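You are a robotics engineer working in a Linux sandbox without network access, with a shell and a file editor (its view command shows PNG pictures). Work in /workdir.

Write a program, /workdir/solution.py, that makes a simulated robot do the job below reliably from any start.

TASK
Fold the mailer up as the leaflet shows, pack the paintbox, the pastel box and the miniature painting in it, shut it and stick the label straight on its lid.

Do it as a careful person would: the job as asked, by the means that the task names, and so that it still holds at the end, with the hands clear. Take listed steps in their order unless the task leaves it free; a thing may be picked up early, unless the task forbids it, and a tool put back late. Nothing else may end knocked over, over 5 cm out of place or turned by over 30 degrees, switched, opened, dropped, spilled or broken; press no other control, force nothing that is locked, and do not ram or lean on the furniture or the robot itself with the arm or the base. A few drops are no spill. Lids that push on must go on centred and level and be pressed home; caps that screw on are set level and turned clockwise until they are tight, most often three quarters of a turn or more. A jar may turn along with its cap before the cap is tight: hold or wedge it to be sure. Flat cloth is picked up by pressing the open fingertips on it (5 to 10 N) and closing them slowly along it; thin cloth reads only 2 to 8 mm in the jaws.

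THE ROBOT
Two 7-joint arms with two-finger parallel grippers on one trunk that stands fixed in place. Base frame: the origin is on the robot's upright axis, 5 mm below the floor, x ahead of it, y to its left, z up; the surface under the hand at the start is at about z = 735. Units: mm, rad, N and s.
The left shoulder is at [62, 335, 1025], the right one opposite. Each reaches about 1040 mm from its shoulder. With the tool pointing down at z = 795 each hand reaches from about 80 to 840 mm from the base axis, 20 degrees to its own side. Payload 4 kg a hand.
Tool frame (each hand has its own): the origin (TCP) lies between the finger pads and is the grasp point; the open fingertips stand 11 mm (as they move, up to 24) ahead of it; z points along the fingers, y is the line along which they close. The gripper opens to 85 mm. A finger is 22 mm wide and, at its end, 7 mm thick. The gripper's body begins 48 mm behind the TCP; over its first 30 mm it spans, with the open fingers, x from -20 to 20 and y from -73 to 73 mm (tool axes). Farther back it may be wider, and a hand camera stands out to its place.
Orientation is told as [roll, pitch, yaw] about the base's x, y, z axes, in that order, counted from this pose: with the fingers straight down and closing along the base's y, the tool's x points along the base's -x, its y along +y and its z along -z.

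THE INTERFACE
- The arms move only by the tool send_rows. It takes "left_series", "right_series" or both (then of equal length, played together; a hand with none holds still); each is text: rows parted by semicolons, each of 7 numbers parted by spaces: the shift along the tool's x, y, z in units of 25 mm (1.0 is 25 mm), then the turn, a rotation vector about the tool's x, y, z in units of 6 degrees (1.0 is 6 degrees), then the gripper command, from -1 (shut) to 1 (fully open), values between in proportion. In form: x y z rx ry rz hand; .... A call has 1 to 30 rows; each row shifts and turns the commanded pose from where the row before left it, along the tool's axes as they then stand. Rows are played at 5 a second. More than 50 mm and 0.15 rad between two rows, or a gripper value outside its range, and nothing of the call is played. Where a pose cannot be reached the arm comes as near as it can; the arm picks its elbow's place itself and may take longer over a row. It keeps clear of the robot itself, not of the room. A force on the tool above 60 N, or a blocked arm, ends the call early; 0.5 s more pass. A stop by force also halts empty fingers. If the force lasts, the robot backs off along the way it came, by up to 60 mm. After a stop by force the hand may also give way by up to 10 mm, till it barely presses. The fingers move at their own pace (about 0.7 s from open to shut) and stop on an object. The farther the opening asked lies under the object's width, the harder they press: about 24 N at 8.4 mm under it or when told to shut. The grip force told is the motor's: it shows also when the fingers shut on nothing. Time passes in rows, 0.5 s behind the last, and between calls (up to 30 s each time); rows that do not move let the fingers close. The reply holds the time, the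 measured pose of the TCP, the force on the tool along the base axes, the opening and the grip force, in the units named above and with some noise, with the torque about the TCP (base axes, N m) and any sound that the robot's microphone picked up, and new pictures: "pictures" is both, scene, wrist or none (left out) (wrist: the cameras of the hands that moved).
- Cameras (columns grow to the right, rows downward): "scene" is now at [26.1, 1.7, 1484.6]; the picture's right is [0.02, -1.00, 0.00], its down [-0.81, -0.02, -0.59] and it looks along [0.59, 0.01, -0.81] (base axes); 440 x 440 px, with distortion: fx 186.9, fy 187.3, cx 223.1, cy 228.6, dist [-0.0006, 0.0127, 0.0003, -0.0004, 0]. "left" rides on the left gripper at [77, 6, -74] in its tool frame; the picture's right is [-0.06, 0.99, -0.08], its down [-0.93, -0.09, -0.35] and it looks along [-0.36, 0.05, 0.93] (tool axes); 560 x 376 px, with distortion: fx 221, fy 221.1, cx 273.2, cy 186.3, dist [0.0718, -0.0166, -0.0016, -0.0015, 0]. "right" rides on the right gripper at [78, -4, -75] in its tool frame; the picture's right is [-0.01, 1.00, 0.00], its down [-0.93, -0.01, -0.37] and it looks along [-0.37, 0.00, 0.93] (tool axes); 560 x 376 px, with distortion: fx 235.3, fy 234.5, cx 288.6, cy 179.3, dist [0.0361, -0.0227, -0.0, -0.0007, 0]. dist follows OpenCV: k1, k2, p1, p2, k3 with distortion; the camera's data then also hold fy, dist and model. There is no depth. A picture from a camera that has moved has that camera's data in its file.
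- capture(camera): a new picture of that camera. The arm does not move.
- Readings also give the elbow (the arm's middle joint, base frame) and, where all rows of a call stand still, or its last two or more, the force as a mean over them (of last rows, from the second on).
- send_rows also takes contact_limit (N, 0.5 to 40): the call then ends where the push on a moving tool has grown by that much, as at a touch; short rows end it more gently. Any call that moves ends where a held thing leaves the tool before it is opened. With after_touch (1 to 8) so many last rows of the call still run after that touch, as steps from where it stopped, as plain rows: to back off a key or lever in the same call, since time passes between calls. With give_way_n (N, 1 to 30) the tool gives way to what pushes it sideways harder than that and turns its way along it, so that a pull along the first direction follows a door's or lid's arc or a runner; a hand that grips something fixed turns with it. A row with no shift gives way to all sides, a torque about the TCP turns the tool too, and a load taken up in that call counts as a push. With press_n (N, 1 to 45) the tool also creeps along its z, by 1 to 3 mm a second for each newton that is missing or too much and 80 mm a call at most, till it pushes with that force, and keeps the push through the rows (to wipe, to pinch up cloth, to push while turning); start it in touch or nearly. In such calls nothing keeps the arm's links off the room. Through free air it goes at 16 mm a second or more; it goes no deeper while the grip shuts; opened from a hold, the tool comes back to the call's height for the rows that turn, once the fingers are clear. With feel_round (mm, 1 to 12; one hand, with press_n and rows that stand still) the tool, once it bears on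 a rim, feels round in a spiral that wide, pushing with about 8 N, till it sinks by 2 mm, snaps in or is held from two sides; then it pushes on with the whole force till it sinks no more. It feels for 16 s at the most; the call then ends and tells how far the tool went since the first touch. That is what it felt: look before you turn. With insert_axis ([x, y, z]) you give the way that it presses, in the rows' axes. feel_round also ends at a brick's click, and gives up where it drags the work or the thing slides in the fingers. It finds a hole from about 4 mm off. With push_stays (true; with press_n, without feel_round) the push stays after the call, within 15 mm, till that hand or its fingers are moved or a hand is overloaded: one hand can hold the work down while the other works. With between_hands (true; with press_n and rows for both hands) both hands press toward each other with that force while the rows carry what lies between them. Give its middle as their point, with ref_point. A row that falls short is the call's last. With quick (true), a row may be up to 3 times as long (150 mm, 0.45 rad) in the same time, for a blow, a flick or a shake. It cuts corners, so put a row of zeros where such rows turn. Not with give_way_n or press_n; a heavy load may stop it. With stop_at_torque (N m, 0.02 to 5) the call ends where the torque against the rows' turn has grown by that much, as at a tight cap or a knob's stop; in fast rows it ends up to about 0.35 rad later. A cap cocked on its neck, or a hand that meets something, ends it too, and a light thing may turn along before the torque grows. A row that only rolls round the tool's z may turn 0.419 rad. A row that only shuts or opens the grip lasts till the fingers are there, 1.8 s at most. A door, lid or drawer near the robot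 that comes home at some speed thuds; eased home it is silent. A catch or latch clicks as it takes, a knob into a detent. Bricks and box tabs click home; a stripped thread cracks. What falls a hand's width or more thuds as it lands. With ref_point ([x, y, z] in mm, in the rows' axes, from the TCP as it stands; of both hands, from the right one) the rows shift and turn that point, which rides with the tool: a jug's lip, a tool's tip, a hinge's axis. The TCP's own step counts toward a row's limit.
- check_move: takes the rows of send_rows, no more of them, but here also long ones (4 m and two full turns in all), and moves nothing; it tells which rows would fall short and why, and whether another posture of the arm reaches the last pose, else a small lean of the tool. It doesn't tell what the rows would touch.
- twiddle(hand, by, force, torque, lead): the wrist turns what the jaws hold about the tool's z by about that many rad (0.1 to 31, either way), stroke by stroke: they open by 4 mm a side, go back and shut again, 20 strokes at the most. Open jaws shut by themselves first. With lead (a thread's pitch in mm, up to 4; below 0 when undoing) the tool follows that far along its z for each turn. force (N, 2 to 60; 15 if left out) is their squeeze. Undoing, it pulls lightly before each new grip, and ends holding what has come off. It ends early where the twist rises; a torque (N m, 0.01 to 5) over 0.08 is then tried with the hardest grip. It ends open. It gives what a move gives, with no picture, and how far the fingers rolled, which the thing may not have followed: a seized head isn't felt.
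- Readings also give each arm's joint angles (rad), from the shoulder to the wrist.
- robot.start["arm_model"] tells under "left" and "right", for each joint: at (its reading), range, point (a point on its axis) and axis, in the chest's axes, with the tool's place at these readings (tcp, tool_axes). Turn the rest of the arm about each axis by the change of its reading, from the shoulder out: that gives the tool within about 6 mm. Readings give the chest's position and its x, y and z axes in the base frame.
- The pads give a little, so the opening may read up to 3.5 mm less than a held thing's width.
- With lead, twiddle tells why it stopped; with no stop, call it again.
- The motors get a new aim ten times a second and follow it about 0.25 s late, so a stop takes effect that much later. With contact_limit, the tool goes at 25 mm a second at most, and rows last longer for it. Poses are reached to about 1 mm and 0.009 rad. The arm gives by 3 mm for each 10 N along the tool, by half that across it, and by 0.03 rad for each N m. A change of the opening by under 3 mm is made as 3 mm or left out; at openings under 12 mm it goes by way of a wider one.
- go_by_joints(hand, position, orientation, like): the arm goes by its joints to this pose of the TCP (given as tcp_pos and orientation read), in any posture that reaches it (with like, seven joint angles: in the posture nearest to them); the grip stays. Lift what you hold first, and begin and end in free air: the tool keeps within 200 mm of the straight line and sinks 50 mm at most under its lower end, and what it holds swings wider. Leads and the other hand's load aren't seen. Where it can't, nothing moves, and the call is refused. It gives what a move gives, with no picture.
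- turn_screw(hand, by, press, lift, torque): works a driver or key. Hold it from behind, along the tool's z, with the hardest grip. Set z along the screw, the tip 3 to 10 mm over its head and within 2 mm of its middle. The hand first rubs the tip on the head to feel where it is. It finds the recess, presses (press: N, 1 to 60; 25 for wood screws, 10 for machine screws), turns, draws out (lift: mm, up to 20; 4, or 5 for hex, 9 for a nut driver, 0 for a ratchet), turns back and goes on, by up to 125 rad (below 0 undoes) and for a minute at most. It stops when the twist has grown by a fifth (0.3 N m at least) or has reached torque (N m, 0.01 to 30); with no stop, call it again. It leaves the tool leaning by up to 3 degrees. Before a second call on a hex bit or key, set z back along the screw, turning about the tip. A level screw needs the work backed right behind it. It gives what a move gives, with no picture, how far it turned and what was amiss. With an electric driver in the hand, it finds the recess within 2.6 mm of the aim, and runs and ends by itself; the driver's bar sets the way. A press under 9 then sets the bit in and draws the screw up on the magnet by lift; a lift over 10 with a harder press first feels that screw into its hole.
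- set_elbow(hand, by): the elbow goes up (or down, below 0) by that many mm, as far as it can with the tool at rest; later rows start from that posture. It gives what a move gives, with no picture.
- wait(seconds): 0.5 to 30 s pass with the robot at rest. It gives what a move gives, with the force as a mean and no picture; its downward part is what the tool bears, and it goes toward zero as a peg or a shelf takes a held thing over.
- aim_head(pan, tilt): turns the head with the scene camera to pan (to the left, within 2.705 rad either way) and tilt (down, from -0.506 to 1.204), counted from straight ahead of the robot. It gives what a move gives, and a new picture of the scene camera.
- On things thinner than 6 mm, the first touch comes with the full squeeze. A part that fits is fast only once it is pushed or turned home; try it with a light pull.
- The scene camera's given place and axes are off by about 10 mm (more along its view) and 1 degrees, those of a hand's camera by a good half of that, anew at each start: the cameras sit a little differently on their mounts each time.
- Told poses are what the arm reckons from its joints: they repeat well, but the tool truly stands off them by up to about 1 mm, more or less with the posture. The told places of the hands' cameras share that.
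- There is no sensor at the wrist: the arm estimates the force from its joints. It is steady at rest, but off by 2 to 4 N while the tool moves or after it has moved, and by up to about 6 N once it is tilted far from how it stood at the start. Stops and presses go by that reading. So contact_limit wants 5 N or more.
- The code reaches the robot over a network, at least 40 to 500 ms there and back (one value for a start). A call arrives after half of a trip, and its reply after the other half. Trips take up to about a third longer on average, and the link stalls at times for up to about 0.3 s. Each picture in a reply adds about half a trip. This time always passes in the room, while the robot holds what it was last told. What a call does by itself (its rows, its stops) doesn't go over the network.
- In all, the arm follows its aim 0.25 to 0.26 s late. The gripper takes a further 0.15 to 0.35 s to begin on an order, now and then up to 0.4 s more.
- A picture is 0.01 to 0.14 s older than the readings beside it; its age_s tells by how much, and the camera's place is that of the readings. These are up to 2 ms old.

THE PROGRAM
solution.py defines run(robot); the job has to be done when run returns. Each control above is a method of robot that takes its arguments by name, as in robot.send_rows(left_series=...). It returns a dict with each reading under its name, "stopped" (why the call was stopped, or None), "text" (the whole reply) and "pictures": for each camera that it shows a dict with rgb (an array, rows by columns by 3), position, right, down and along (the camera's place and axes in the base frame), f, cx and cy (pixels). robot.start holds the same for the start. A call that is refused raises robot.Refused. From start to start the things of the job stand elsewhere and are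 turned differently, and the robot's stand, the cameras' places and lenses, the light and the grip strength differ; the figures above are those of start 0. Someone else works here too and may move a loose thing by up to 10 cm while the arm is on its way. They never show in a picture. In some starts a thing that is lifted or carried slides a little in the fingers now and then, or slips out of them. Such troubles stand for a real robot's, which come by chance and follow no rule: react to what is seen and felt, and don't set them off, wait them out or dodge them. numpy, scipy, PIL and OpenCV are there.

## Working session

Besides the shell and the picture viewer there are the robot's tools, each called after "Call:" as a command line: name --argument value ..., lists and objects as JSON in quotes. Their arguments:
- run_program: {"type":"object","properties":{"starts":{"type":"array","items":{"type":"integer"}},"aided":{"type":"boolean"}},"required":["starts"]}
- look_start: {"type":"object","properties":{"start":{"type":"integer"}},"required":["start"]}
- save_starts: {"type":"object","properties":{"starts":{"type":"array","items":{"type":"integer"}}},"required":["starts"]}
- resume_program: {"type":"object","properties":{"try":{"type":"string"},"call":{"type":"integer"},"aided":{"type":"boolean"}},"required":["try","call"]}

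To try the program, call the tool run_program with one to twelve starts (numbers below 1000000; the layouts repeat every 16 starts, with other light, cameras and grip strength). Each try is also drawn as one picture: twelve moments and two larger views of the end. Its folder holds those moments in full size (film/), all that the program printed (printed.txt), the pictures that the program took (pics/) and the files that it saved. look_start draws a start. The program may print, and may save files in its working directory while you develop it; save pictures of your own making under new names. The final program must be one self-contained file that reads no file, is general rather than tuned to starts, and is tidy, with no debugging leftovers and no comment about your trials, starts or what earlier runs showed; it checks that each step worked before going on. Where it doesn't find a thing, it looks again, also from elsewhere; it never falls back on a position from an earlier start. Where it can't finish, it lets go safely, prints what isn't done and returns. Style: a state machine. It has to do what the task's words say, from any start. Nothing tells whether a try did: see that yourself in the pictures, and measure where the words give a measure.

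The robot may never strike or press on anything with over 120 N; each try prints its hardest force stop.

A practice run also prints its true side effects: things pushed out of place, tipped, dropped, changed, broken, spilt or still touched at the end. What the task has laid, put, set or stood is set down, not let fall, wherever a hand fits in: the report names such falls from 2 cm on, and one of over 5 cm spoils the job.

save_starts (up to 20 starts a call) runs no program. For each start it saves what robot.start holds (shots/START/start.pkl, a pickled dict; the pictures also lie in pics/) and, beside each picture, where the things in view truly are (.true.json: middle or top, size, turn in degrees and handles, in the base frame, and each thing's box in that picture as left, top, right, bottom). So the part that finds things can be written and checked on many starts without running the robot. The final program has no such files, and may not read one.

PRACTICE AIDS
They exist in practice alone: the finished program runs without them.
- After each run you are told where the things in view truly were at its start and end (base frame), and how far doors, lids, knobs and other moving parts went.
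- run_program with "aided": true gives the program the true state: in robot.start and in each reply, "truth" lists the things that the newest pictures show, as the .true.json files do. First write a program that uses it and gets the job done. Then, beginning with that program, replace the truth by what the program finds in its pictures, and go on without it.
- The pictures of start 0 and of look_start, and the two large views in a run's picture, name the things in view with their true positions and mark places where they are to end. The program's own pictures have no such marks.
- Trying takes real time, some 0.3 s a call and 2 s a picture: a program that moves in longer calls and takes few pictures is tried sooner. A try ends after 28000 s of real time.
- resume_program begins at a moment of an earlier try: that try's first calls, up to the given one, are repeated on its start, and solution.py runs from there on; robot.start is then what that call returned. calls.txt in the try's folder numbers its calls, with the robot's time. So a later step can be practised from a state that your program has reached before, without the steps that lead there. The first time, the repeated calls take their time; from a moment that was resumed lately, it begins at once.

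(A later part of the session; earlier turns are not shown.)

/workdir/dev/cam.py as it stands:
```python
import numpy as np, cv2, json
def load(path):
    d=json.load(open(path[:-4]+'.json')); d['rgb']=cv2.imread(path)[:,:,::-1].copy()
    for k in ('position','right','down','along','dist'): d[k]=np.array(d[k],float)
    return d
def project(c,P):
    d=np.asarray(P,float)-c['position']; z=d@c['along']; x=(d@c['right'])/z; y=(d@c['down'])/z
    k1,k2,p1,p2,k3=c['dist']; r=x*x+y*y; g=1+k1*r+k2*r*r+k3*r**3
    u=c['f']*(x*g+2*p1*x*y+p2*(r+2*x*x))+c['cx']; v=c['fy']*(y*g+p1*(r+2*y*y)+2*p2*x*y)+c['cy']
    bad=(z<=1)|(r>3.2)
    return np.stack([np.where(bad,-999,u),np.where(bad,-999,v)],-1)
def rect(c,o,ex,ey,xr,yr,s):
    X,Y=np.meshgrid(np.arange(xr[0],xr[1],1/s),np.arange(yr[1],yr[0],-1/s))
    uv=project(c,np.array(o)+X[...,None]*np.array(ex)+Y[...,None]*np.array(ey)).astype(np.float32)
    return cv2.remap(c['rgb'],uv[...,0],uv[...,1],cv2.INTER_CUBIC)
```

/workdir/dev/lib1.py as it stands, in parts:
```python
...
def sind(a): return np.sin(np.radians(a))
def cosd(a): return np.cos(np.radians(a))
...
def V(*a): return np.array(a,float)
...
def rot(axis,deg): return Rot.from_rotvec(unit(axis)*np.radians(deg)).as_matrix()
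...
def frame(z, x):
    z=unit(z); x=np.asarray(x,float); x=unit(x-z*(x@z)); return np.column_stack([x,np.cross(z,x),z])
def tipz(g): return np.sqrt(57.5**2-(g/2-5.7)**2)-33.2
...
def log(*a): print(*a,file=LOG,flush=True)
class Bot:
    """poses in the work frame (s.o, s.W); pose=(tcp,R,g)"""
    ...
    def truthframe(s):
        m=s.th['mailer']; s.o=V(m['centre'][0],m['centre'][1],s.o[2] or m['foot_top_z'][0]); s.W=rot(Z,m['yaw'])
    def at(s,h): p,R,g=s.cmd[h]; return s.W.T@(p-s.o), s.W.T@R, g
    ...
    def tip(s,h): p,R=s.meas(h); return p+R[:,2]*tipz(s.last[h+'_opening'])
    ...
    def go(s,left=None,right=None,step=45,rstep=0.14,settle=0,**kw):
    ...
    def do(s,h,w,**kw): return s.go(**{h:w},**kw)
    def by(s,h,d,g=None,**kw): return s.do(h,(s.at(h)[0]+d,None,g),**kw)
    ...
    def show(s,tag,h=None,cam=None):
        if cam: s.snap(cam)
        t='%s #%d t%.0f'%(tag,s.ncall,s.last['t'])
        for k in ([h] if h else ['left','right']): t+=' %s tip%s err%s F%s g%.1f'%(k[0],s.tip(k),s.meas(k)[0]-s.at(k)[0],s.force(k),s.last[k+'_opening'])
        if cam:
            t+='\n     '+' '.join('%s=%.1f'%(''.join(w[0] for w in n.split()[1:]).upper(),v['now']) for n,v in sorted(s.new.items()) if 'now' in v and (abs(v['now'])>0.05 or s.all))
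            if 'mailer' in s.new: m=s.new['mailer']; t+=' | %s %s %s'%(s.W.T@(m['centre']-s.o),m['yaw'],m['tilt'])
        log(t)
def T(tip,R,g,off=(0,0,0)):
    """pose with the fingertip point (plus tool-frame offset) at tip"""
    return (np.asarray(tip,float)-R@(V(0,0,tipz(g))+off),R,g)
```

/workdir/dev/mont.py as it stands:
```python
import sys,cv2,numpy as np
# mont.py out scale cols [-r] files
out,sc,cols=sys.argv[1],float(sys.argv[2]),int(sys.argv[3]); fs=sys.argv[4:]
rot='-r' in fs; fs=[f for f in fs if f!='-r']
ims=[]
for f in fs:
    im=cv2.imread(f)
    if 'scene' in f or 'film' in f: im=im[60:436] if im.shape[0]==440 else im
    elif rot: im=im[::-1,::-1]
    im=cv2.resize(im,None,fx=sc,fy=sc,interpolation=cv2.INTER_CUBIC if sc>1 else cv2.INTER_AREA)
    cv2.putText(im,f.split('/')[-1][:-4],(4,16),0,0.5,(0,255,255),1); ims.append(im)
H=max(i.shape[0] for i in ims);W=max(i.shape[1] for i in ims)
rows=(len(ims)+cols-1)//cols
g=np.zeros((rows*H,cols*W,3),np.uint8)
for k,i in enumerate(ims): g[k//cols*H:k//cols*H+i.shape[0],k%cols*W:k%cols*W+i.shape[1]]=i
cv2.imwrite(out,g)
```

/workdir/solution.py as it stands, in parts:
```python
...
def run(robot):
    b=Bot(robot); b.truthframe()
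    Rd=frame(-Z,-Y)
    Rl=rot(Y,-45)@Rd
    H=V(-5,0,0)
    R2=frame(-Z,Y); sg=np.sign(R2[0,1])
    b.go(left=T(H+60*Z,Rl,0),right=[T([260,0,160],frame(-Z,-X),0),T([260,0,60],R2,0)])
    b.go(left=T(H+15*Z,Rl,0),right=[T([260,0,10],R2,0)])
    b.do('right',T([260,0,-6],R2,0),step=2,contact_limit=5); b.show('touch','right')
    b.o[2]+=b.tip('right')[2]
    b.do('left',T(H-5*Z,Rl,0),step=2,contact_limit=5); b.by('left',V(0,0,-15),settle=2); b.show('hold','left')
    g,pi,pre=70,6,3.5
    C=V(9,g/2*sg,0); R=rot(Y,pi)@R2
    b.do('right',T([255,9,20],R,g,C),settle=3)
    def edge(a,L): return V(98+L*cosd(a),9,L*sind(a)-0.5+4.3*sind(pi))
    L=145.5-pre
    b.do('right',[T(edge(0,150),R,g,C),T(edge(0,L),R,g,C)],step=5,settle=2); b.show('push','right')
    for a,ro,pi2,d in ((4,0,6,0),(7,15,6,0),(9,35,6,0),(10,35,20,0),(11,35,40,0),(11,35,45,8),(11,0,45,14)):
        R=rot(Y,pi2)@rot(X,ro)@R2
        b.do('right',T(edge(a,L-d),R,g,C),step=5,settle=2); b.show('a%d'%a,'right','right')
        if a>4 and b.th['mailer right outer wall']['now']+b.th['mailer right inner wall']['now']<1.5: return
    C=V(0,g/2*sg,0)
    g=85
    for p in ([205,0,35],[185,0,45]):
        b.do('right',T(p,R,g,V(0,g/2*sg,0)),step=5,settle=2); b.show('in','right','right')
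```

```bash
cd /workdir
cat dev/lib1.py > solution.py; cat >> solution.py <<'E'
def run(robot):
    b=Bot(robot); b.truthframe()
    Rd=frame(-Z,-Y)
    Rl=rot(Y,-45)@Rd
    H=V(-5,0,0)
    R2=frame(-Z,-X); sg=np.sign(R2[1,1])
    b.go(left=T(H+60*Z,Rl,0),right=[T([265,0,160],R2,0),T([265,0,60],R2,0)])
    b.go(left=T(H+15*Z,Rl,0),right=[T([265,0,10],R2,0)])
    b.do('right',T([265,0,-6],R2,0),step=2,contact_limit=5); b.show('touch','right')
    b.o[2]+=b.tip('right')[2]
    b.do('left',T(H-5*Z,Rl,0),step=2,contact_limit=5); b.by('left',V(0,0,-15),settle=2); b.show('hold','left')
    g,pre=44,3.5
    A=V(11,(g/2+2)*sg,0); B=V(11,-(g/2+2)*sg,0)
    def RR(yaw,roll,pitch): return rot(Y,pitch)@rot(Z,yaw)@rot(X,roll)@R2
    b.do('right',T([255,10,10],RR(10,-1,-2),g,A),settle=3)
    def edge(a,L): return V(98+L*cosd(a),10,L*sind(a)-0.5)
    L=145.5-pre
    b.do('right',[T(edge(0,150),RR(10,-1,-2),g,A),T(edge(0,L),RR(10,-1,-2),g,A)],step=5,settle=2); b.show('push','right')
    for a,yw,ro in ((4,10,9),(8,10,20),(8,0,20)):
        b.do('right',T(edge(a,L),RR(yw,ro,0),g,A),step=5,settle=2); b.show('a%d'%a,'right','right')
        if a>4 and b.th['mailer right outer wall']['now']+b.th['mailer right inner wall']['now']<1.5: return
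    p,R,_=b.at('right'); PB=p+R@(V(0,0,tipz(g))+B); log(PB)
    b.do('right',T(PB,RR(-8,20,0),g,B),step=5,settle=2); b.show('B','right','right')
    b.do('right',T(PB+V(-2,0,3),RR(-8,0,12),g,B),step=5,settle=2); b.show('B2','right','right')
    F=V(11,0,0)
    for p,pi in (([232,0,13],30),([215,0,18],45),([190,0,22],45),([170,0,30],35),([150,0,40],15),([130,0,45],0)):
        b.do('right',T(p,RR(0,0,pi),g,F),step=5,settle=2); b.show('in','right','right')
    for p,pi in (([140,0,40],0),([160,0,35],0),([190,0,30],0),([230,0,30],0)):
        b.do('right',T(p,RR(0,0,pi),g,F),step=5,settle=2); b.show('out','right','right')
E
```

```text
(no output)
```

Call:
run_program --starts '[13]' --aided true

```text
start 13: the program ran to its end; ended at 53 s after 37 calls; force stops 0; side effects: art box is still touched; picture: runs/015_start13/film.png
truly, at the start (base frame, mm): mailer middle [481.0, -44.0, 729.0], turned -90.0 degrees; paintbox middle [386.0, 335.0, 735.0], turned 157.0 degrees; mailer inside top [485.0, -44.0, 731.0], turned -90.0 degrees; pastel box middle [543.0, 290.0, 736.0], turned 163.0 degrees; miniature painting middle [665.0, 156.0, 735.0], turned -76.0 degrees; label middle [646.0, -337.0, 803.0], turned -49.0 degrees; leaflet middle [825.0, 358.0, 860.0], turned -90.0 degrees; mailer right wall top middle [481.0, -215.0, 729.0], turned to 0.0 degrees (shut 90.0, open 0.0); mailer right outer wall middle [481.0, -177.0, 729.0], turned to -0.0 degrees (shut 90.0, open 0.0); mailer right inner wall middle [481.0, -253.0, 729.0], turned to 0.0 degrees (shut 90.0, open 0.0); mailer right back ear middle [572.0, -164.0, 729.0], turned to 0.0 degrees (shut 90.0, open 0.0); mailer right front ear middle [390.0, -164.0, 729.0], turned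 to -0.0 degrees (shut 90.0, open 0.0); label feeder middle [673.0, -314.0, 765.0], turned -49.0 degrees; mailer left inner wall middle [481.0, 166.0, 729.0], turned to 0.0 degrees (shut 90.0, open 0.0); mailer right lid wing middle [664.0, -156.0, 729.0], turned to 0.0 degrees (shut 90.0, open 0.0); mailer back wall middle [574.0, -43.0, 729.0], turned to -0.0 degrees (shut 90.0, open 0.0)
truly, at the end (base frame, mm): mailer middle [487.0, -40.0, 729.0], turned -88.0 degrees; paintbox middle [386.0, 335.0, 735.0], turned 157.0 degrees; mailer inside top [491.0, -40.0, 731.0], turned -88.0 degrees; pastel box middle [543.0, 290.0, 736.0], turned 163.0 degrees; miniature painting middle [665.0, 156.0, 735.0], turned -76.0 degrees; label middle [646.0, -337.0, 803.0], turned -49.0 degrees; mailer right inner wall middle [494.0, -227.0, 795.0], turned to 8.1 degrees (shut 90.0, open 0.0); mailer right wall top middle [493.0, -202.0, 766.0], turned to 11.9 degrees (shut 90.0, open 0.0); mailer front wall middle [395.0, -44.0, 729.0], turned to 0.0 degrees (shut 90.0, open 0.0); mailer back wall middle [580.0, -37.0, 729.0], turned to 0.0 degrees (shut 90.0, open 0.0); mailer left outer wall middle [482.0, 93.0, 729.0], turned to 0.0 degrees (shut 90.0, open 0.0); mailer right outer wall middle [492.0, -169.0, 747.0], turned to 29.6 degrees (shut 90.0, open 0.0); mailer left front ear middle [391.0, 77.0, 729.0], turned to 0.0 degrees (shut 90.0, open 0.0); mailer left back ear middle [573.0, 84.0, 729.0], turned to 0.0 degrees (shut 90.0, open 0.0); mailer left wall top middle [480.0, 132.0, 729.0], turned to -0.0 degrees (shut 90.0, open 0.0); mailer right front ear middle [401.0, -164.0, 729.0], turned to 0.0 degrees (shut 90.0, open 0.0)
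truly, parts that move: mailer right wall top turns from 90 (shut) to 0 (open) degrees: 0 at the start, 0 to 26.6 on the way, 11.9 at the end; mailer right outer wall turns from 90 (shut) to 0 (open) degrees: -0 at the start, -0 to 63.6 on the way, 29.6 at the end; mailer right inner wall turns from 90 (shut) to 0 (open) degrees: 0 at the start, 0 to 21.6 on the way, 8.1 at the end; mailer right back ear turns from 90 (shut) to 0 (open) degrees: 0 at the start, 0 to 0 on the way, 0 at the end; mailer right front ear turns from 90 (shut) to 0 (open) degrees: -0 at the start, -0 to -0 on the way, 0 at the end; mailer left inner wall turns from 90 (shut) to 0 (open) degrees: 0 at the start, 0 to 0 on the way, 0 at the end; mailer right lid wing turns from 90 (shut) to 0 (open) degrees: 0 at the start, 0 to 0 on the way, 0 at the end; mailer back wall turns from 90 (shut) to 0 (open) degrees: -0 at the start, -0 to -0 on the way, 0 at the end
```

```bash
cd /workdir; R=$(ls -d runs/* | tail -1); cat $R/log.txt | sed -z 's/\n     / /g'; tail -1 $R/calls.txt; python3 dev/mont.py pics/a.png 1 3 $(ls $R/pics/*right.png | tail -9)
```

```text
touch #3 t8 r tip[264.7  -0.2  -0.3] err[-0.3 -0.2  0. ] F[-0.2 -1.2  1.1] g0.0
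hold #5 t11 l tip[-3.5  0.9  7. ] err[ 1.3  0.9 15. ] F[-4.1 -7.  26.1] g0.0
push #7 t15 r tip[259.  -11.7   1.2] err[ 3.8 -0.1  0.8] F[ 5.4 -2.9  3.4] g43.9
a4 #9 t17 r tip[258.1 -11.9   6.4] err[ 3.4 -0.5  0.8] F[5.7 0.6 0.6] g43.9 RIW=2.9 ROW=1.1 RWT=3.1 | [1.  1.  1.3] -90.0 0
a8 #11 t19 r tip[256.6 -10.7  11.2] err[ 3.1 -0.4  0.1] F[ 5.5 -1.   1.3] g43.9 RIW=5.7 ROW=2.1 RWT=5.9 | [1.  1.  1.3] -90.0 0
a8 #13 t21 r tip[252.8 -13.1  10.6] err[ 3.  -0.5 -0.5] F[ 5.7 -0.5  1. ] g43.9 RIW=5.9 ROW=1.8 RWT=6.0 | [1.  1.  1.3] -90.0 0
[238.6 -35.1   2.8]
B #15 t23 r tip[256.  -15.1  10.8] err[ 3.4 -0.8 -0.2] F[6.2 0.4 0.4] g43.6 RIW=8.0 RWT=8.0 | [1.  1.  1.3] -90.0 0
B2 #17 t26 r tip[251.4 -15.2   3.1] err[ 0.7 -2.2  0.2] F[ 2.3 -3.7  2.2] g44.4 RIW=5.1 ROW=4.3 RWT=5.3 | [-1.   3.   1.3] -90.0 0
in #19 t28 r tip[241.2  -0.2   7.9] err[-0.4 -0.2  0.4] F[ 1.6 -1.9  1.6] g43.9 RIW=4.8 ROW=7.2 RWT=5.2 | [-1.   5.   1.3] -88.0 0
in #21 t30 r tip[222.9  -0.6  10.7] err[ 0.2 -0.6  0.5] F[ 0.7 -1.9 -0.2] g43.9 RIW=6.1 ROW=10.3 RWT=6.6 | [-1.   5.   1.3] -88.0 0
in #23 t33 r tip[203.9  -0.9  16.3] err[ 5.9 -0.8  2. ] F[11.6 -5.9  5.2] g45.1 RIW=21.6 RWT=23.4 | [-1.   5.   1.3] -88.0 0
in #25 t36 r tip[179.5   0.2  24.3] err[0.5 0.1 0.7] F[ 1.6 -0.6 -0.3] g43.9 RIW=16.0 ROW=17.7 RWT=26.4 | [-4.   6.   1.3] -88.0 0
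in #27 t39 r tip[160.6  -0.9  37.2] err[-0.  -0.9  0.1] F[ 1.8 -0.   1.5] g43.9 RIW=16.2 ROW=40.0 RWT=25.0 | [-4.   6.   1.3] -88.0 0
in #29 t42 r tip[141.2  -0.4  45.2] err[ 0.2 -0.4  0.2] F[ 1.3 -0.6  0.7] g43.9 RIW=13.2 ROW=63.6 RWT=20.5 | [-4.   6.   1.3] -88.0 0
out #31 t44 r tip[150.7  -0.8  39.9] err[-0.3 -0.8 -0.1] F[ 0.9 -0.9  1.4] g43.9 RIW=13.1 ROW=59.3 RWT=19.9 | [-4.   6.   1.3] -88.0 0
out #33 t46 r tip[170.7  -0.7  35.5] err[-0.3 -0.7  0.5] F[ 0.5 -0.8  0.2] g43.9 RIW=12.1 ROW=52.5 RWT=18.0 | [-4.   6.   1.3] -88.0 0
out #35 t50 r tip[201.2  -0.9  30.1] err[ 0.2 -0.9  0.1] F[ 0.4 -1.8  0.5] g43.9 RIW=10.2 ROW=40.8 RWT=15.2 | [-4.   6.   1.3] -88.0 0
out #37 t53 r tip[241.5  -0.3  30.6] err[ 0.4 -0.3  0.6] F[-1.4 -1.1  0.7] g43.9 RIW=8.1 ROW=29.6 RWT=11.9 | [-4.   6.   1.3] -88.0 0
37 53.1 s capture
```

```bash
cd /workdir
cat dev/lib1.py > solution.py; cat >> solution.py <<'E'
def run(robot):
    b=Bot(robot); b.o[2]=727.7; b.truthframe()
    R2=frame(-Z,-X); g=44; F=V(11,0,0)
    def P(a,L=50): return V(98+L*cosd(a)+1.5*sind(a),0,1.5+L*sind(a)-1.5*cosd(a))
    def rel():
        b.do('right',[T([150,0,45],R2,g,F),T([235,0,35],R2,g,F)],step=12,settle=2); b.show(' rel','right','right')
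    robot.wait(seconds=20); b.show('wait20','right','right')
    for a,dw in ((90,0),(90,20),(110,0),(130,0),(150,0)):
        b.do('right',[T([150,0,45],R2,g,F)]+[T(P(q),R2,g,F) for q in range(90,a+1,10)],step=12,settle=2); b.show('a%d'%a,'right','right')
        if dw: robot.wait(seconds=dw)
        b.do('right',[T(P(q),R2,g,F) for q in range(a,89,-10)],step=12)
        rel()
    robot.wait(seconds=30); b.show('wait30','right','right')
    robot.wait(seconds=30); b.show('wait30','right','right')
E
```

```text
(no output)
```

Call:
resume_program --try "015_start13" --call 37 --aided true

```text
start 13: the program ran to its end; ended at 210 s after 32 calls; force stops 0; side effects: art box right inner is still touched; art box is still touched; picture: runs/016_start13/film.png
truly, at the start (base frame, mm): mailer middle [481.0, -44.0, 729.0], turned -90.0 degrees; paintbox middle [386.0, 335.0, 735.0], turned 157.0 degrees; mailer inside top [485.0, -44.0, 731.0], turned -90.0 degrees; pastel box middle [543.0, 290.0, 736.0], turned 163.0 degrees; miniature painting middle [665.0, 156.0, 735.0], turned -76.0 degrees; label middle [646.0, -337.0, 803.0], turned -49.0 degrees; leaflet middle [825.0, 358.0, 860.0], turned -90.0 degrees; mailer right wall top middle [481.0, -215.0, 729.0], turned to 0.0 degrees (shut 90.0, open 0.0); mailer right outer wall middle [481.0, -177.0, 729.0], turned to -0.0 degrees (shut 90.0, open 0.0); mailer right inner wall middle [481.0, -253.0, 729.0], turned to 0.0 degrees (shut 90.0, open 0.0); mailer right back ear middle [572.0, -164.0, 729.0], turned to 0.0 degrees (shut 90.0, open 0.0); mailer right front ear middle [390.0, -164.0, 729.0], turned to -0.0 degrees (shut 90.0, open 0.0); label feeder middle [673.0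, -314.0, 765.0], turned -49.0 degrees; mailer left inner wall middle [481.0, 166.0, 729.0], turned to 0.0 degrees (shut 90.0, open 0.0); mailer right lid wing middle [664.0, -156.0, 729.0], turned to 0.0 degrees (shut 90.0, open 0.0); mailer back wall middle [574.0, -43.0, 729.0], turned to -0.0 degrees (shut 90.0, open 0.0)
truly, at the end (base frame, mm): mailer middle [487.0, -41.0, 729.0], turned -88.0 degrees; paintbox middle [386.0, 335.0, 735.0], turned 157.0 degrees; mailer inside top [491.0, -41.0, 731.0], turned -88.0 degrees; pastel box middle [543.0, 290.0, 736.0], turned 163.0 degrees; miniature painting middle [665.0, 156.0, 735.0], turned -76.0 degrees; label middle [646.0, -337.0, 803.0], turned -49.0 degrees; mailer right inner wall middle [495.0, -247.0, 746.0], turned to 2.1 degrees (shut 90.0, open 0.0); mailer right wall top middle [494.0, -213.0, 731.0], turned to 22.7 degrees (shut 90.0, open 0.0); mailer front wall middle [395.0, -45.0, 729.0], turned to 0.0 degrees (shut 90.0, open 0.0); mailer back wall middle [579.0, -37.0, 729.0], turned to -0.0 degrees (shut 90.0, open 0.0); mailer left outer wall middle [482.0, 92.0, 729.0], turned to 0.0 degrees (shut 90.0, open 0.0); mailer right outer wall middle [492.0, -175.0, 729.0], turned to -0.0 degrees (shut 90.0, open 0.0); mailer left front ear middle [391.0, 76.0, 729.0], turned to 0.0 degrees (shut 90.0, open 0.0); mailer left back ear middle [573.0, 83.0, 729.0], turned to 0.0 degrees (shut 90.0, open 0.0); mailer left wall top middle [480.0, 131.0, 729.0], turned to -0.0 degrees (shut 90.0, open 0.0); mailer right front ear middle [401.0, -165.0, 729.0], turned to 0.0 degrees (shut 90.0, open 0.0)
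truly, parts that move: mailer right wall top turns from 90 (shut) to 0 (open) degrees: 0 at the start, 0 to 132.4 on the way, 22.7 at the end; mailer right outer wall turns from 90 (shut) to 0 (open) degrees: -0 at the start, -0 to 63.6 on the way, -0 at the end; mailer right inner wall turns from 90 (shut) to 0 (open) degrees: 0 at the start, 0 to 21.6 on the way, 2.1 at the end; mailer right back ear turns from 90 (shut) to 0 (open) degrees: 0 at the start, 0 to 0 on the way, 0 at the end; mailer right front ear turns from 90 (shut) to 0 (open) degrees: -0 at the start, -0 to -0 on the way, 0 at the end; mailer left inner wall turns from 90 (shut) to 0 (open) degrees: 0 at the start, 0 to 0 on the way, 0 at the end; mailer right lid wing turns from 90 (shut) to 0 (open) degrees: 0 at the start, 0 to 0 on the way, 0 at the end; mailer back wall turns from 90 (shut) to 0 (open) degrees: -0 at the start, -0 to -0 on the way, -0 at the end
```

```bash
cd /workdir; R=$(ls -d runs/* | tail -1); cat $R/log.txt | sed -z 's/\n     / /g'; tail -1 $R/calls.txt
```

```text
wait20 #1 t53 r tip[244.8 -14.8  30.6] err[0. 0. 0.] F[-1.4 -1.1  0.6] g43.9 RIW=8.1 ROW=29.6 RWT=11.9 | [0.  0.  1.3] -88.0 0
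a90 #3 t78 r tip[110.3  -0.7  51.2] err[-0.2 -0.7 -0.2] F[ 1.7 -1.5  2.3] g43.9 RIW=17.1 ROW=39.2 RWT=121.5 | [0.  0.  1.3] -88.0 0
 rel #6 t84 r tip[245.   -0.5  35.2] err[-0.9 -0.5  0.3] F[-0.6 -0.6  0.7] g43.9 RIW=9.0 ROW=22.6 RWT=68.0 | [0.  0.  1.3] -88.0 0
a90 #8 t88 r tip[110.2  -0.3  51.1] err[-0.2 -0.3 -0.3] F[ 0.7 -1.9  1.3] g43.9 RIW=15.7 ROW=37.6 RWT=122.8 | [0.  0.  1.3] -88.0 0
 rel #11 t114 r tip[245.    0.2  34.8] err[-0.9  0.2 -0.1] F[-1.  -1.1  0.6] g43.9 RIW=9.0 ROW=22.6 RWT=73.0 | [ 1.  -0.   1.3] -88.0 0
a110 #13 t119 r tip[92.7 -1.  48.8] err[-0.5 -1.  -0.1] F[ 0.8 -1.5  0.6] g43.9 RIW=15.8 ROW=38.4 RWT=125.3 | [ 1.  -0.   1.3] -88.0 0
 rel #16 t124 r tip[245.5  -0.3  34.6] err[-0.5 -0.3 -0.3] F[-0.1 -0.3  0.7] g43.9 RIW=9.1 ROW=22.6 RWT=74.2 | [ 1.  -0.   1.3] -88.0 0
a130 #18 t130 r tip[77.5 -0.3 40.5] err[-0.4 -0.3 -0.2] F[ 0.5 -0.3  1.8] g43.9 RIW=16.2 ROW=38.0 RWT=132.4 | [ 1.  -0.   1.3] -88.0 0
 rel #21 t136 r tip[244.9  -0.5  35.3] err[-1.  -0.5  0.4] F[ 0.2 -0.4 -0.3] g43.9 RIW=9.1 ROW=22.6 RWT=77.0 | [ 1.  -0.   1.3] -88.0 0
a150 #23 t141 r tip[65.9 -1.1 27.1] err[-0.4 -1.1 -0.6] F[-0.2 -1.4  0.9] g43.9 RIW=8.4 ROW=30.4 RWT=78.4 | [ 1.  -0.   1.3] -88.0 0
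 rel #26 t147 r tip[245.4  -0.4  35.1] err[-0.5 -0.4  0.2] F[-0.4 -0.5  0.7] g43.9 RIW=2.1 RWT=22.7 | [ 1.  -0.   1.3] -88.0 0
wait30 #27 t147 r tip[245.4  -0.4  35.1] err[-0.5 -0.4  0.2] F[-0.4 -0.5  0.7] g43.9 RIW=2.1 RWT=22.7 | [ 1.  -0.   1.3] -88.0 0
wait30 #28 t147 r tip[245.4  -0.4  35.1] err[-0.5 -0.4  0.2] F[-0.4 -0.5  0.7] g43.9 RIW=2.1 RWT=22.7 | [ 1.  -0.   1.3] -88.0 0
69 210.1 s capture
```

```bash
cd /workdir
cat > t3.py <<'E'
import sys,json; sys.path.insert(0,'dev')
from cam import *
ims=[]
for s_ in range(16):
    c=load(f'shots/{s_}/pics/000_scene.png'); z=json.load(open(f'shots/{s_}/pics/000_scene.true.json'))['things'][0]['foot_top_z'][0]
    s=0.25
    im=rect(c,[0,0,z],[0,-1,0],[1,0,0],(-850,850),(50,1150),s).copy()
    for x in range(-800,850,200): cv2.line(im,(int((x+850)*s),0),(int((x+850)*s),im.shape[0]),(0,0,255) if x==0 else (150,150,255),1)
    for y in range(100,1150,200):
        cv2.line(im,(0,int((1150-y)*s)),(im.shape[1],int((1150-y)*s)),(0,0,255) if y==500 else (150,150,255),1); cv2.putText(im,str(y),(0,int((1150-y)*s)),0,0.35,(255,255,0))
    cv2.putText(im,str(s_),(380,25),0,0.8,(255,0,0),2)
    ims.append(im)
cv2.imwrite('pics/a.png',np.vstack([np.hstack(ims[i:i+4]) for i in range(0,16,4)])[:,:,::-1])
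E
python3 t3.py
```

```text
(no output)
```

View /workdir/pics/a.png

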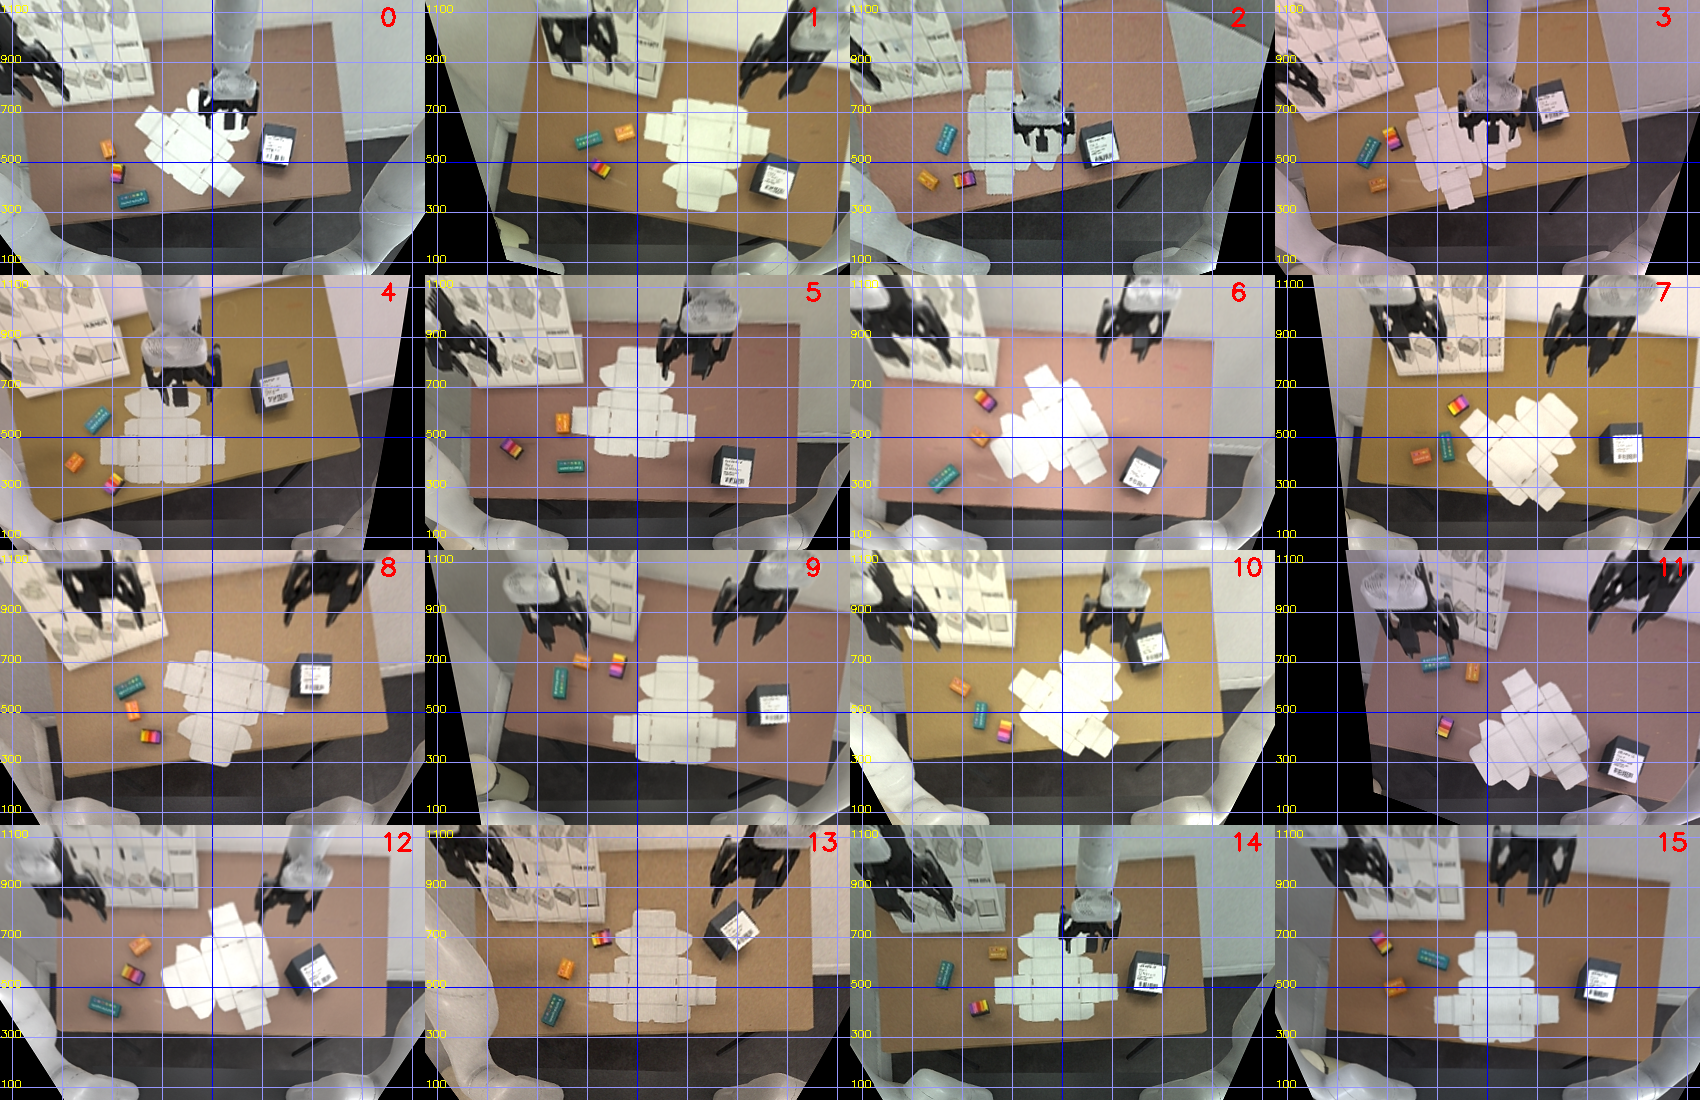

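```bash
cd /workdir && ls && cat dev/lib1.py
```

```text
dev
pics
runs
shots
solution.py
start0
t1.py
t2.py
t3.py
import numpy as np, cv2, pickle, json, time
from scipy.spatial.transform import Rotation as Rot
np.set_printoptions(precision=1,suppress=True,linewidth=200)
R0 = np.diag([-1., 1., -1.])
rad=np.radians
def sind(a): return np.sin(np.radians(a))
def cosd(a): return np.cos(np.radians(a))
def ori2R(o): return Rot.from_euler('xyz', o).as_matrix() @ R0
def R2ori(R): return Rot.from_matrix(R @ R0.T).as_euler('xyz')
def V(*a): return np.array(a,float)
def unit(v): v=np.asarray(v,float); return v/np.linalg.norm(v)
def rot(axis,deg): return Rot.from_rotvec(unit(axis)*np.radians(deg)).as_matrix()
X,Y,Z=np.eye(3)
def frame(z, x):
    z=unit(z); x=np.asarray(x,float); x=unit(x-z*(x@z)); return np.column_stack([x,np.cross(z,x),z])
def tipz(g): return np.sqrt(57.5**2-(g/2-5.7)**2)-33.2
LOG=open('log.txt','w')
def log(*a): print(*a,file=LOG,flush=True)
class Bot:
    """poses in the work frame (s.o, s.W); pose=(tcp,R,g)"""
    def __init__(s, robot):
        s.r=robot; s.last=robot.start; s.o=np.zeros(3); s.W=np.eye(3); s.cmd={}; s.th={}; s.ncall=0; s.all=False
        if 'left_tcp_pos' not in s.last: s.last=robot.wait(seconds=0.5)
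        for h in ('left','right'): s.cmd[h]=(np.array(s.last[h+'_tcp_pos'],float), ori2R(s.last[h+'_orientation']), min(85,s.last[h+'_opening']))
        s.note(robot.start)
    def note(s,r):
        s.new={t['name']:t for t in r.get('truth',[])}; s.th.update(s.new)
    def truthframe(s):
        m=s.th['mailer']; s.o=V(m['centre'][0],m['centre'][1],s.o[2] or m['foot_top_z'][0]); s.W=rot(Z,m['yaw'])
    def at(s,h): p,R,g=s.cmd[h]; return s.W.T@(p-s.o), s.W.T@R, g
    def meas(s,h): return s.W.T@(np.array(s.last[h+'_tcp_pos'])-s.o), s.W.T@ori2R(s.last[h+'_orientation'])
    def tip(s,h): p,R=s.meas(h); return p+R[:,2]*tipz(s.last[h+'_opening'])
    def force(s,h): return s.W.T@np.array(s.last.get(h+'_mean force',s.last[h+'_force']))
    def go(s,left=None,right=None,step=45,rstep=0.14,settle=0,**kw):
        ways={h:(w if isinstance(w,list) else [w]) for h,w in (('left',left),('right',right)) if w is not None}
        K=max(len(w) for w in ways.values()); seq={h:[s.cmd[h]] for h in ways}
        for k in range(K):
            tg={}
            for h,w in ways.items():
                p,R,g=w[min(k,len(w)-1)]; a=seq[h][-1]
                tg[h]=(a[0] if p is None else s.o+s.W@np.asarray(p,float), a[1] if R is None else s.W@R, a[2] if g is None else g)
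            rv={h:Rot.from_matrix(seq[h][-1][1].T@tg[h][1]).as_rotvec() for h in ways}
            n=int(max(max(1,np.ceil(np.linalg.norm(tg[h][0]-seq[h][-1][0])/step),np.ceil(np.linalg.norm(rv[h])/rstep)) for h in ways))
            for h in ways:
                a=seq[h][-1]
                for i in range(1,n+1): seq[h].append((a[0]+(tg[h][0]-a[0])*i/n, a[1]@Rot.from_rotvec(rv[h]*i/n).as_matrix(), a[2]+(tg[h][2]-a[2])*i/n))
        for h in ways: seq[h]+= [seq[h][-1]]*settle
        N=len(next(iter(seq.values())))-1
        for k in range(0,N,30):
            arg={}
            for h in ways:
                q=seq[h][k:k+31]
                arg[h+'_series']=';'.join(' '.join('%.6f'%v for v in (*(a[1].T@(b[0]-a[0])/25),*(Rot.from_matrix(a[1].T@b[1]).as_rotvec()/rad(6)),np.clip(b[2]/42.5-1,-1,1))) for a,b in zip(q,q[1:]))
            s.last=s.r.send_rows(**arg,**kw); s.note(s.last); s.ncall+=1
            for h in ways: s.cmd[h]=seq[h][min(k+30,N)]
            extra=[l for l in s.last['text'].split('\n') if not l.startswith(('t:','left_','right_','chest','head')) and 'joints allow' not in l]
            extra=[e for e in extra if 'as much as was asked' not in e]
            if extra: log('   #',s.ncall,extra)
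            if s.last['stopped']:
                for h in ways:
                    m=np.array(s.last[h+'_tcp_pos']); q=seq[h][k:k+31]; best=None
                    for a,b in zip(q,q[1:]):
                        d=b[0]-a[0]; t=np.clip((m-a[0])@d/max(d@d,1e-9),0,1); c=a[0]+t*d; e=np.linalg.norm(c-m)
                        if best is None or e<best[0]: best=(e,c,a[1]@Rot.from_rotvec(Rot.from_matrix(a[1].T@b[1]).as_rotvec()*t).as_matrix(),b[2])
                    s.cmd[h]=best[1:] if 'lies on the row' in s.last['stopped'] else (m,ori2R(s.last[h+'_orientation']),best[3])
                return False
            for h in ways:
                if h+' hand out of reach' in s.last['text']:
                    s.cmd[h]=(np.array(s.last[h+'_tcp_pos']),ori2R(s.last[h+'_orientation']),s.cmd[h][2]); return False
        return True
    def do(s,h,w,**kw): return s.go(**{h:w},**kw)
    def by(s,h,d,g=None,**kw): return s.do(h,(s.at(h)[0]+d,None,g),**kw)
    def snap(s,cam):
        r=s.r.capture(camera=cam); s.note(r); s.ncall+=1; return r['pictures'][cam]
    def show(s,tag,h=None,cam=None):
        if cam: s.snap(cam)
        t='%s #%d t%.0f'%(tag,s.ncall,s.last['t'])
        for k in ([h] if h else ['left','right']): t+=' %s tip%s err%s F%s g%.1f'%(k[0],s.tip(k),s.meas(k)[0]-s.at(k)[0],s.force(k),s.last[k+'_opening'])
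        if cam:
            t+='\n     '+' '.join('%s=%.1f'%(''.join(w[0] for w in n.split()[1:]).upper(),v['now']) for n,v in sorted(s.new.items()) if 'now' in v and (abs(v['now'])>0.05 or s.all))
            if 'mailer' in s.new: m=s.new['mailer']; t+=' | %s %s %s'%(s.W.T@(m['centre']-s.o),m['yaw'],m['tilt'])
        log(t)
def T(tip,R,g,off=(0,0,0)):
    """pose with the fingertip point (plus tool-frame offset) at tip"""
    return (np.asarray(tip,float)-R@(V(0,0,tipz(g))+off),R,g)
```

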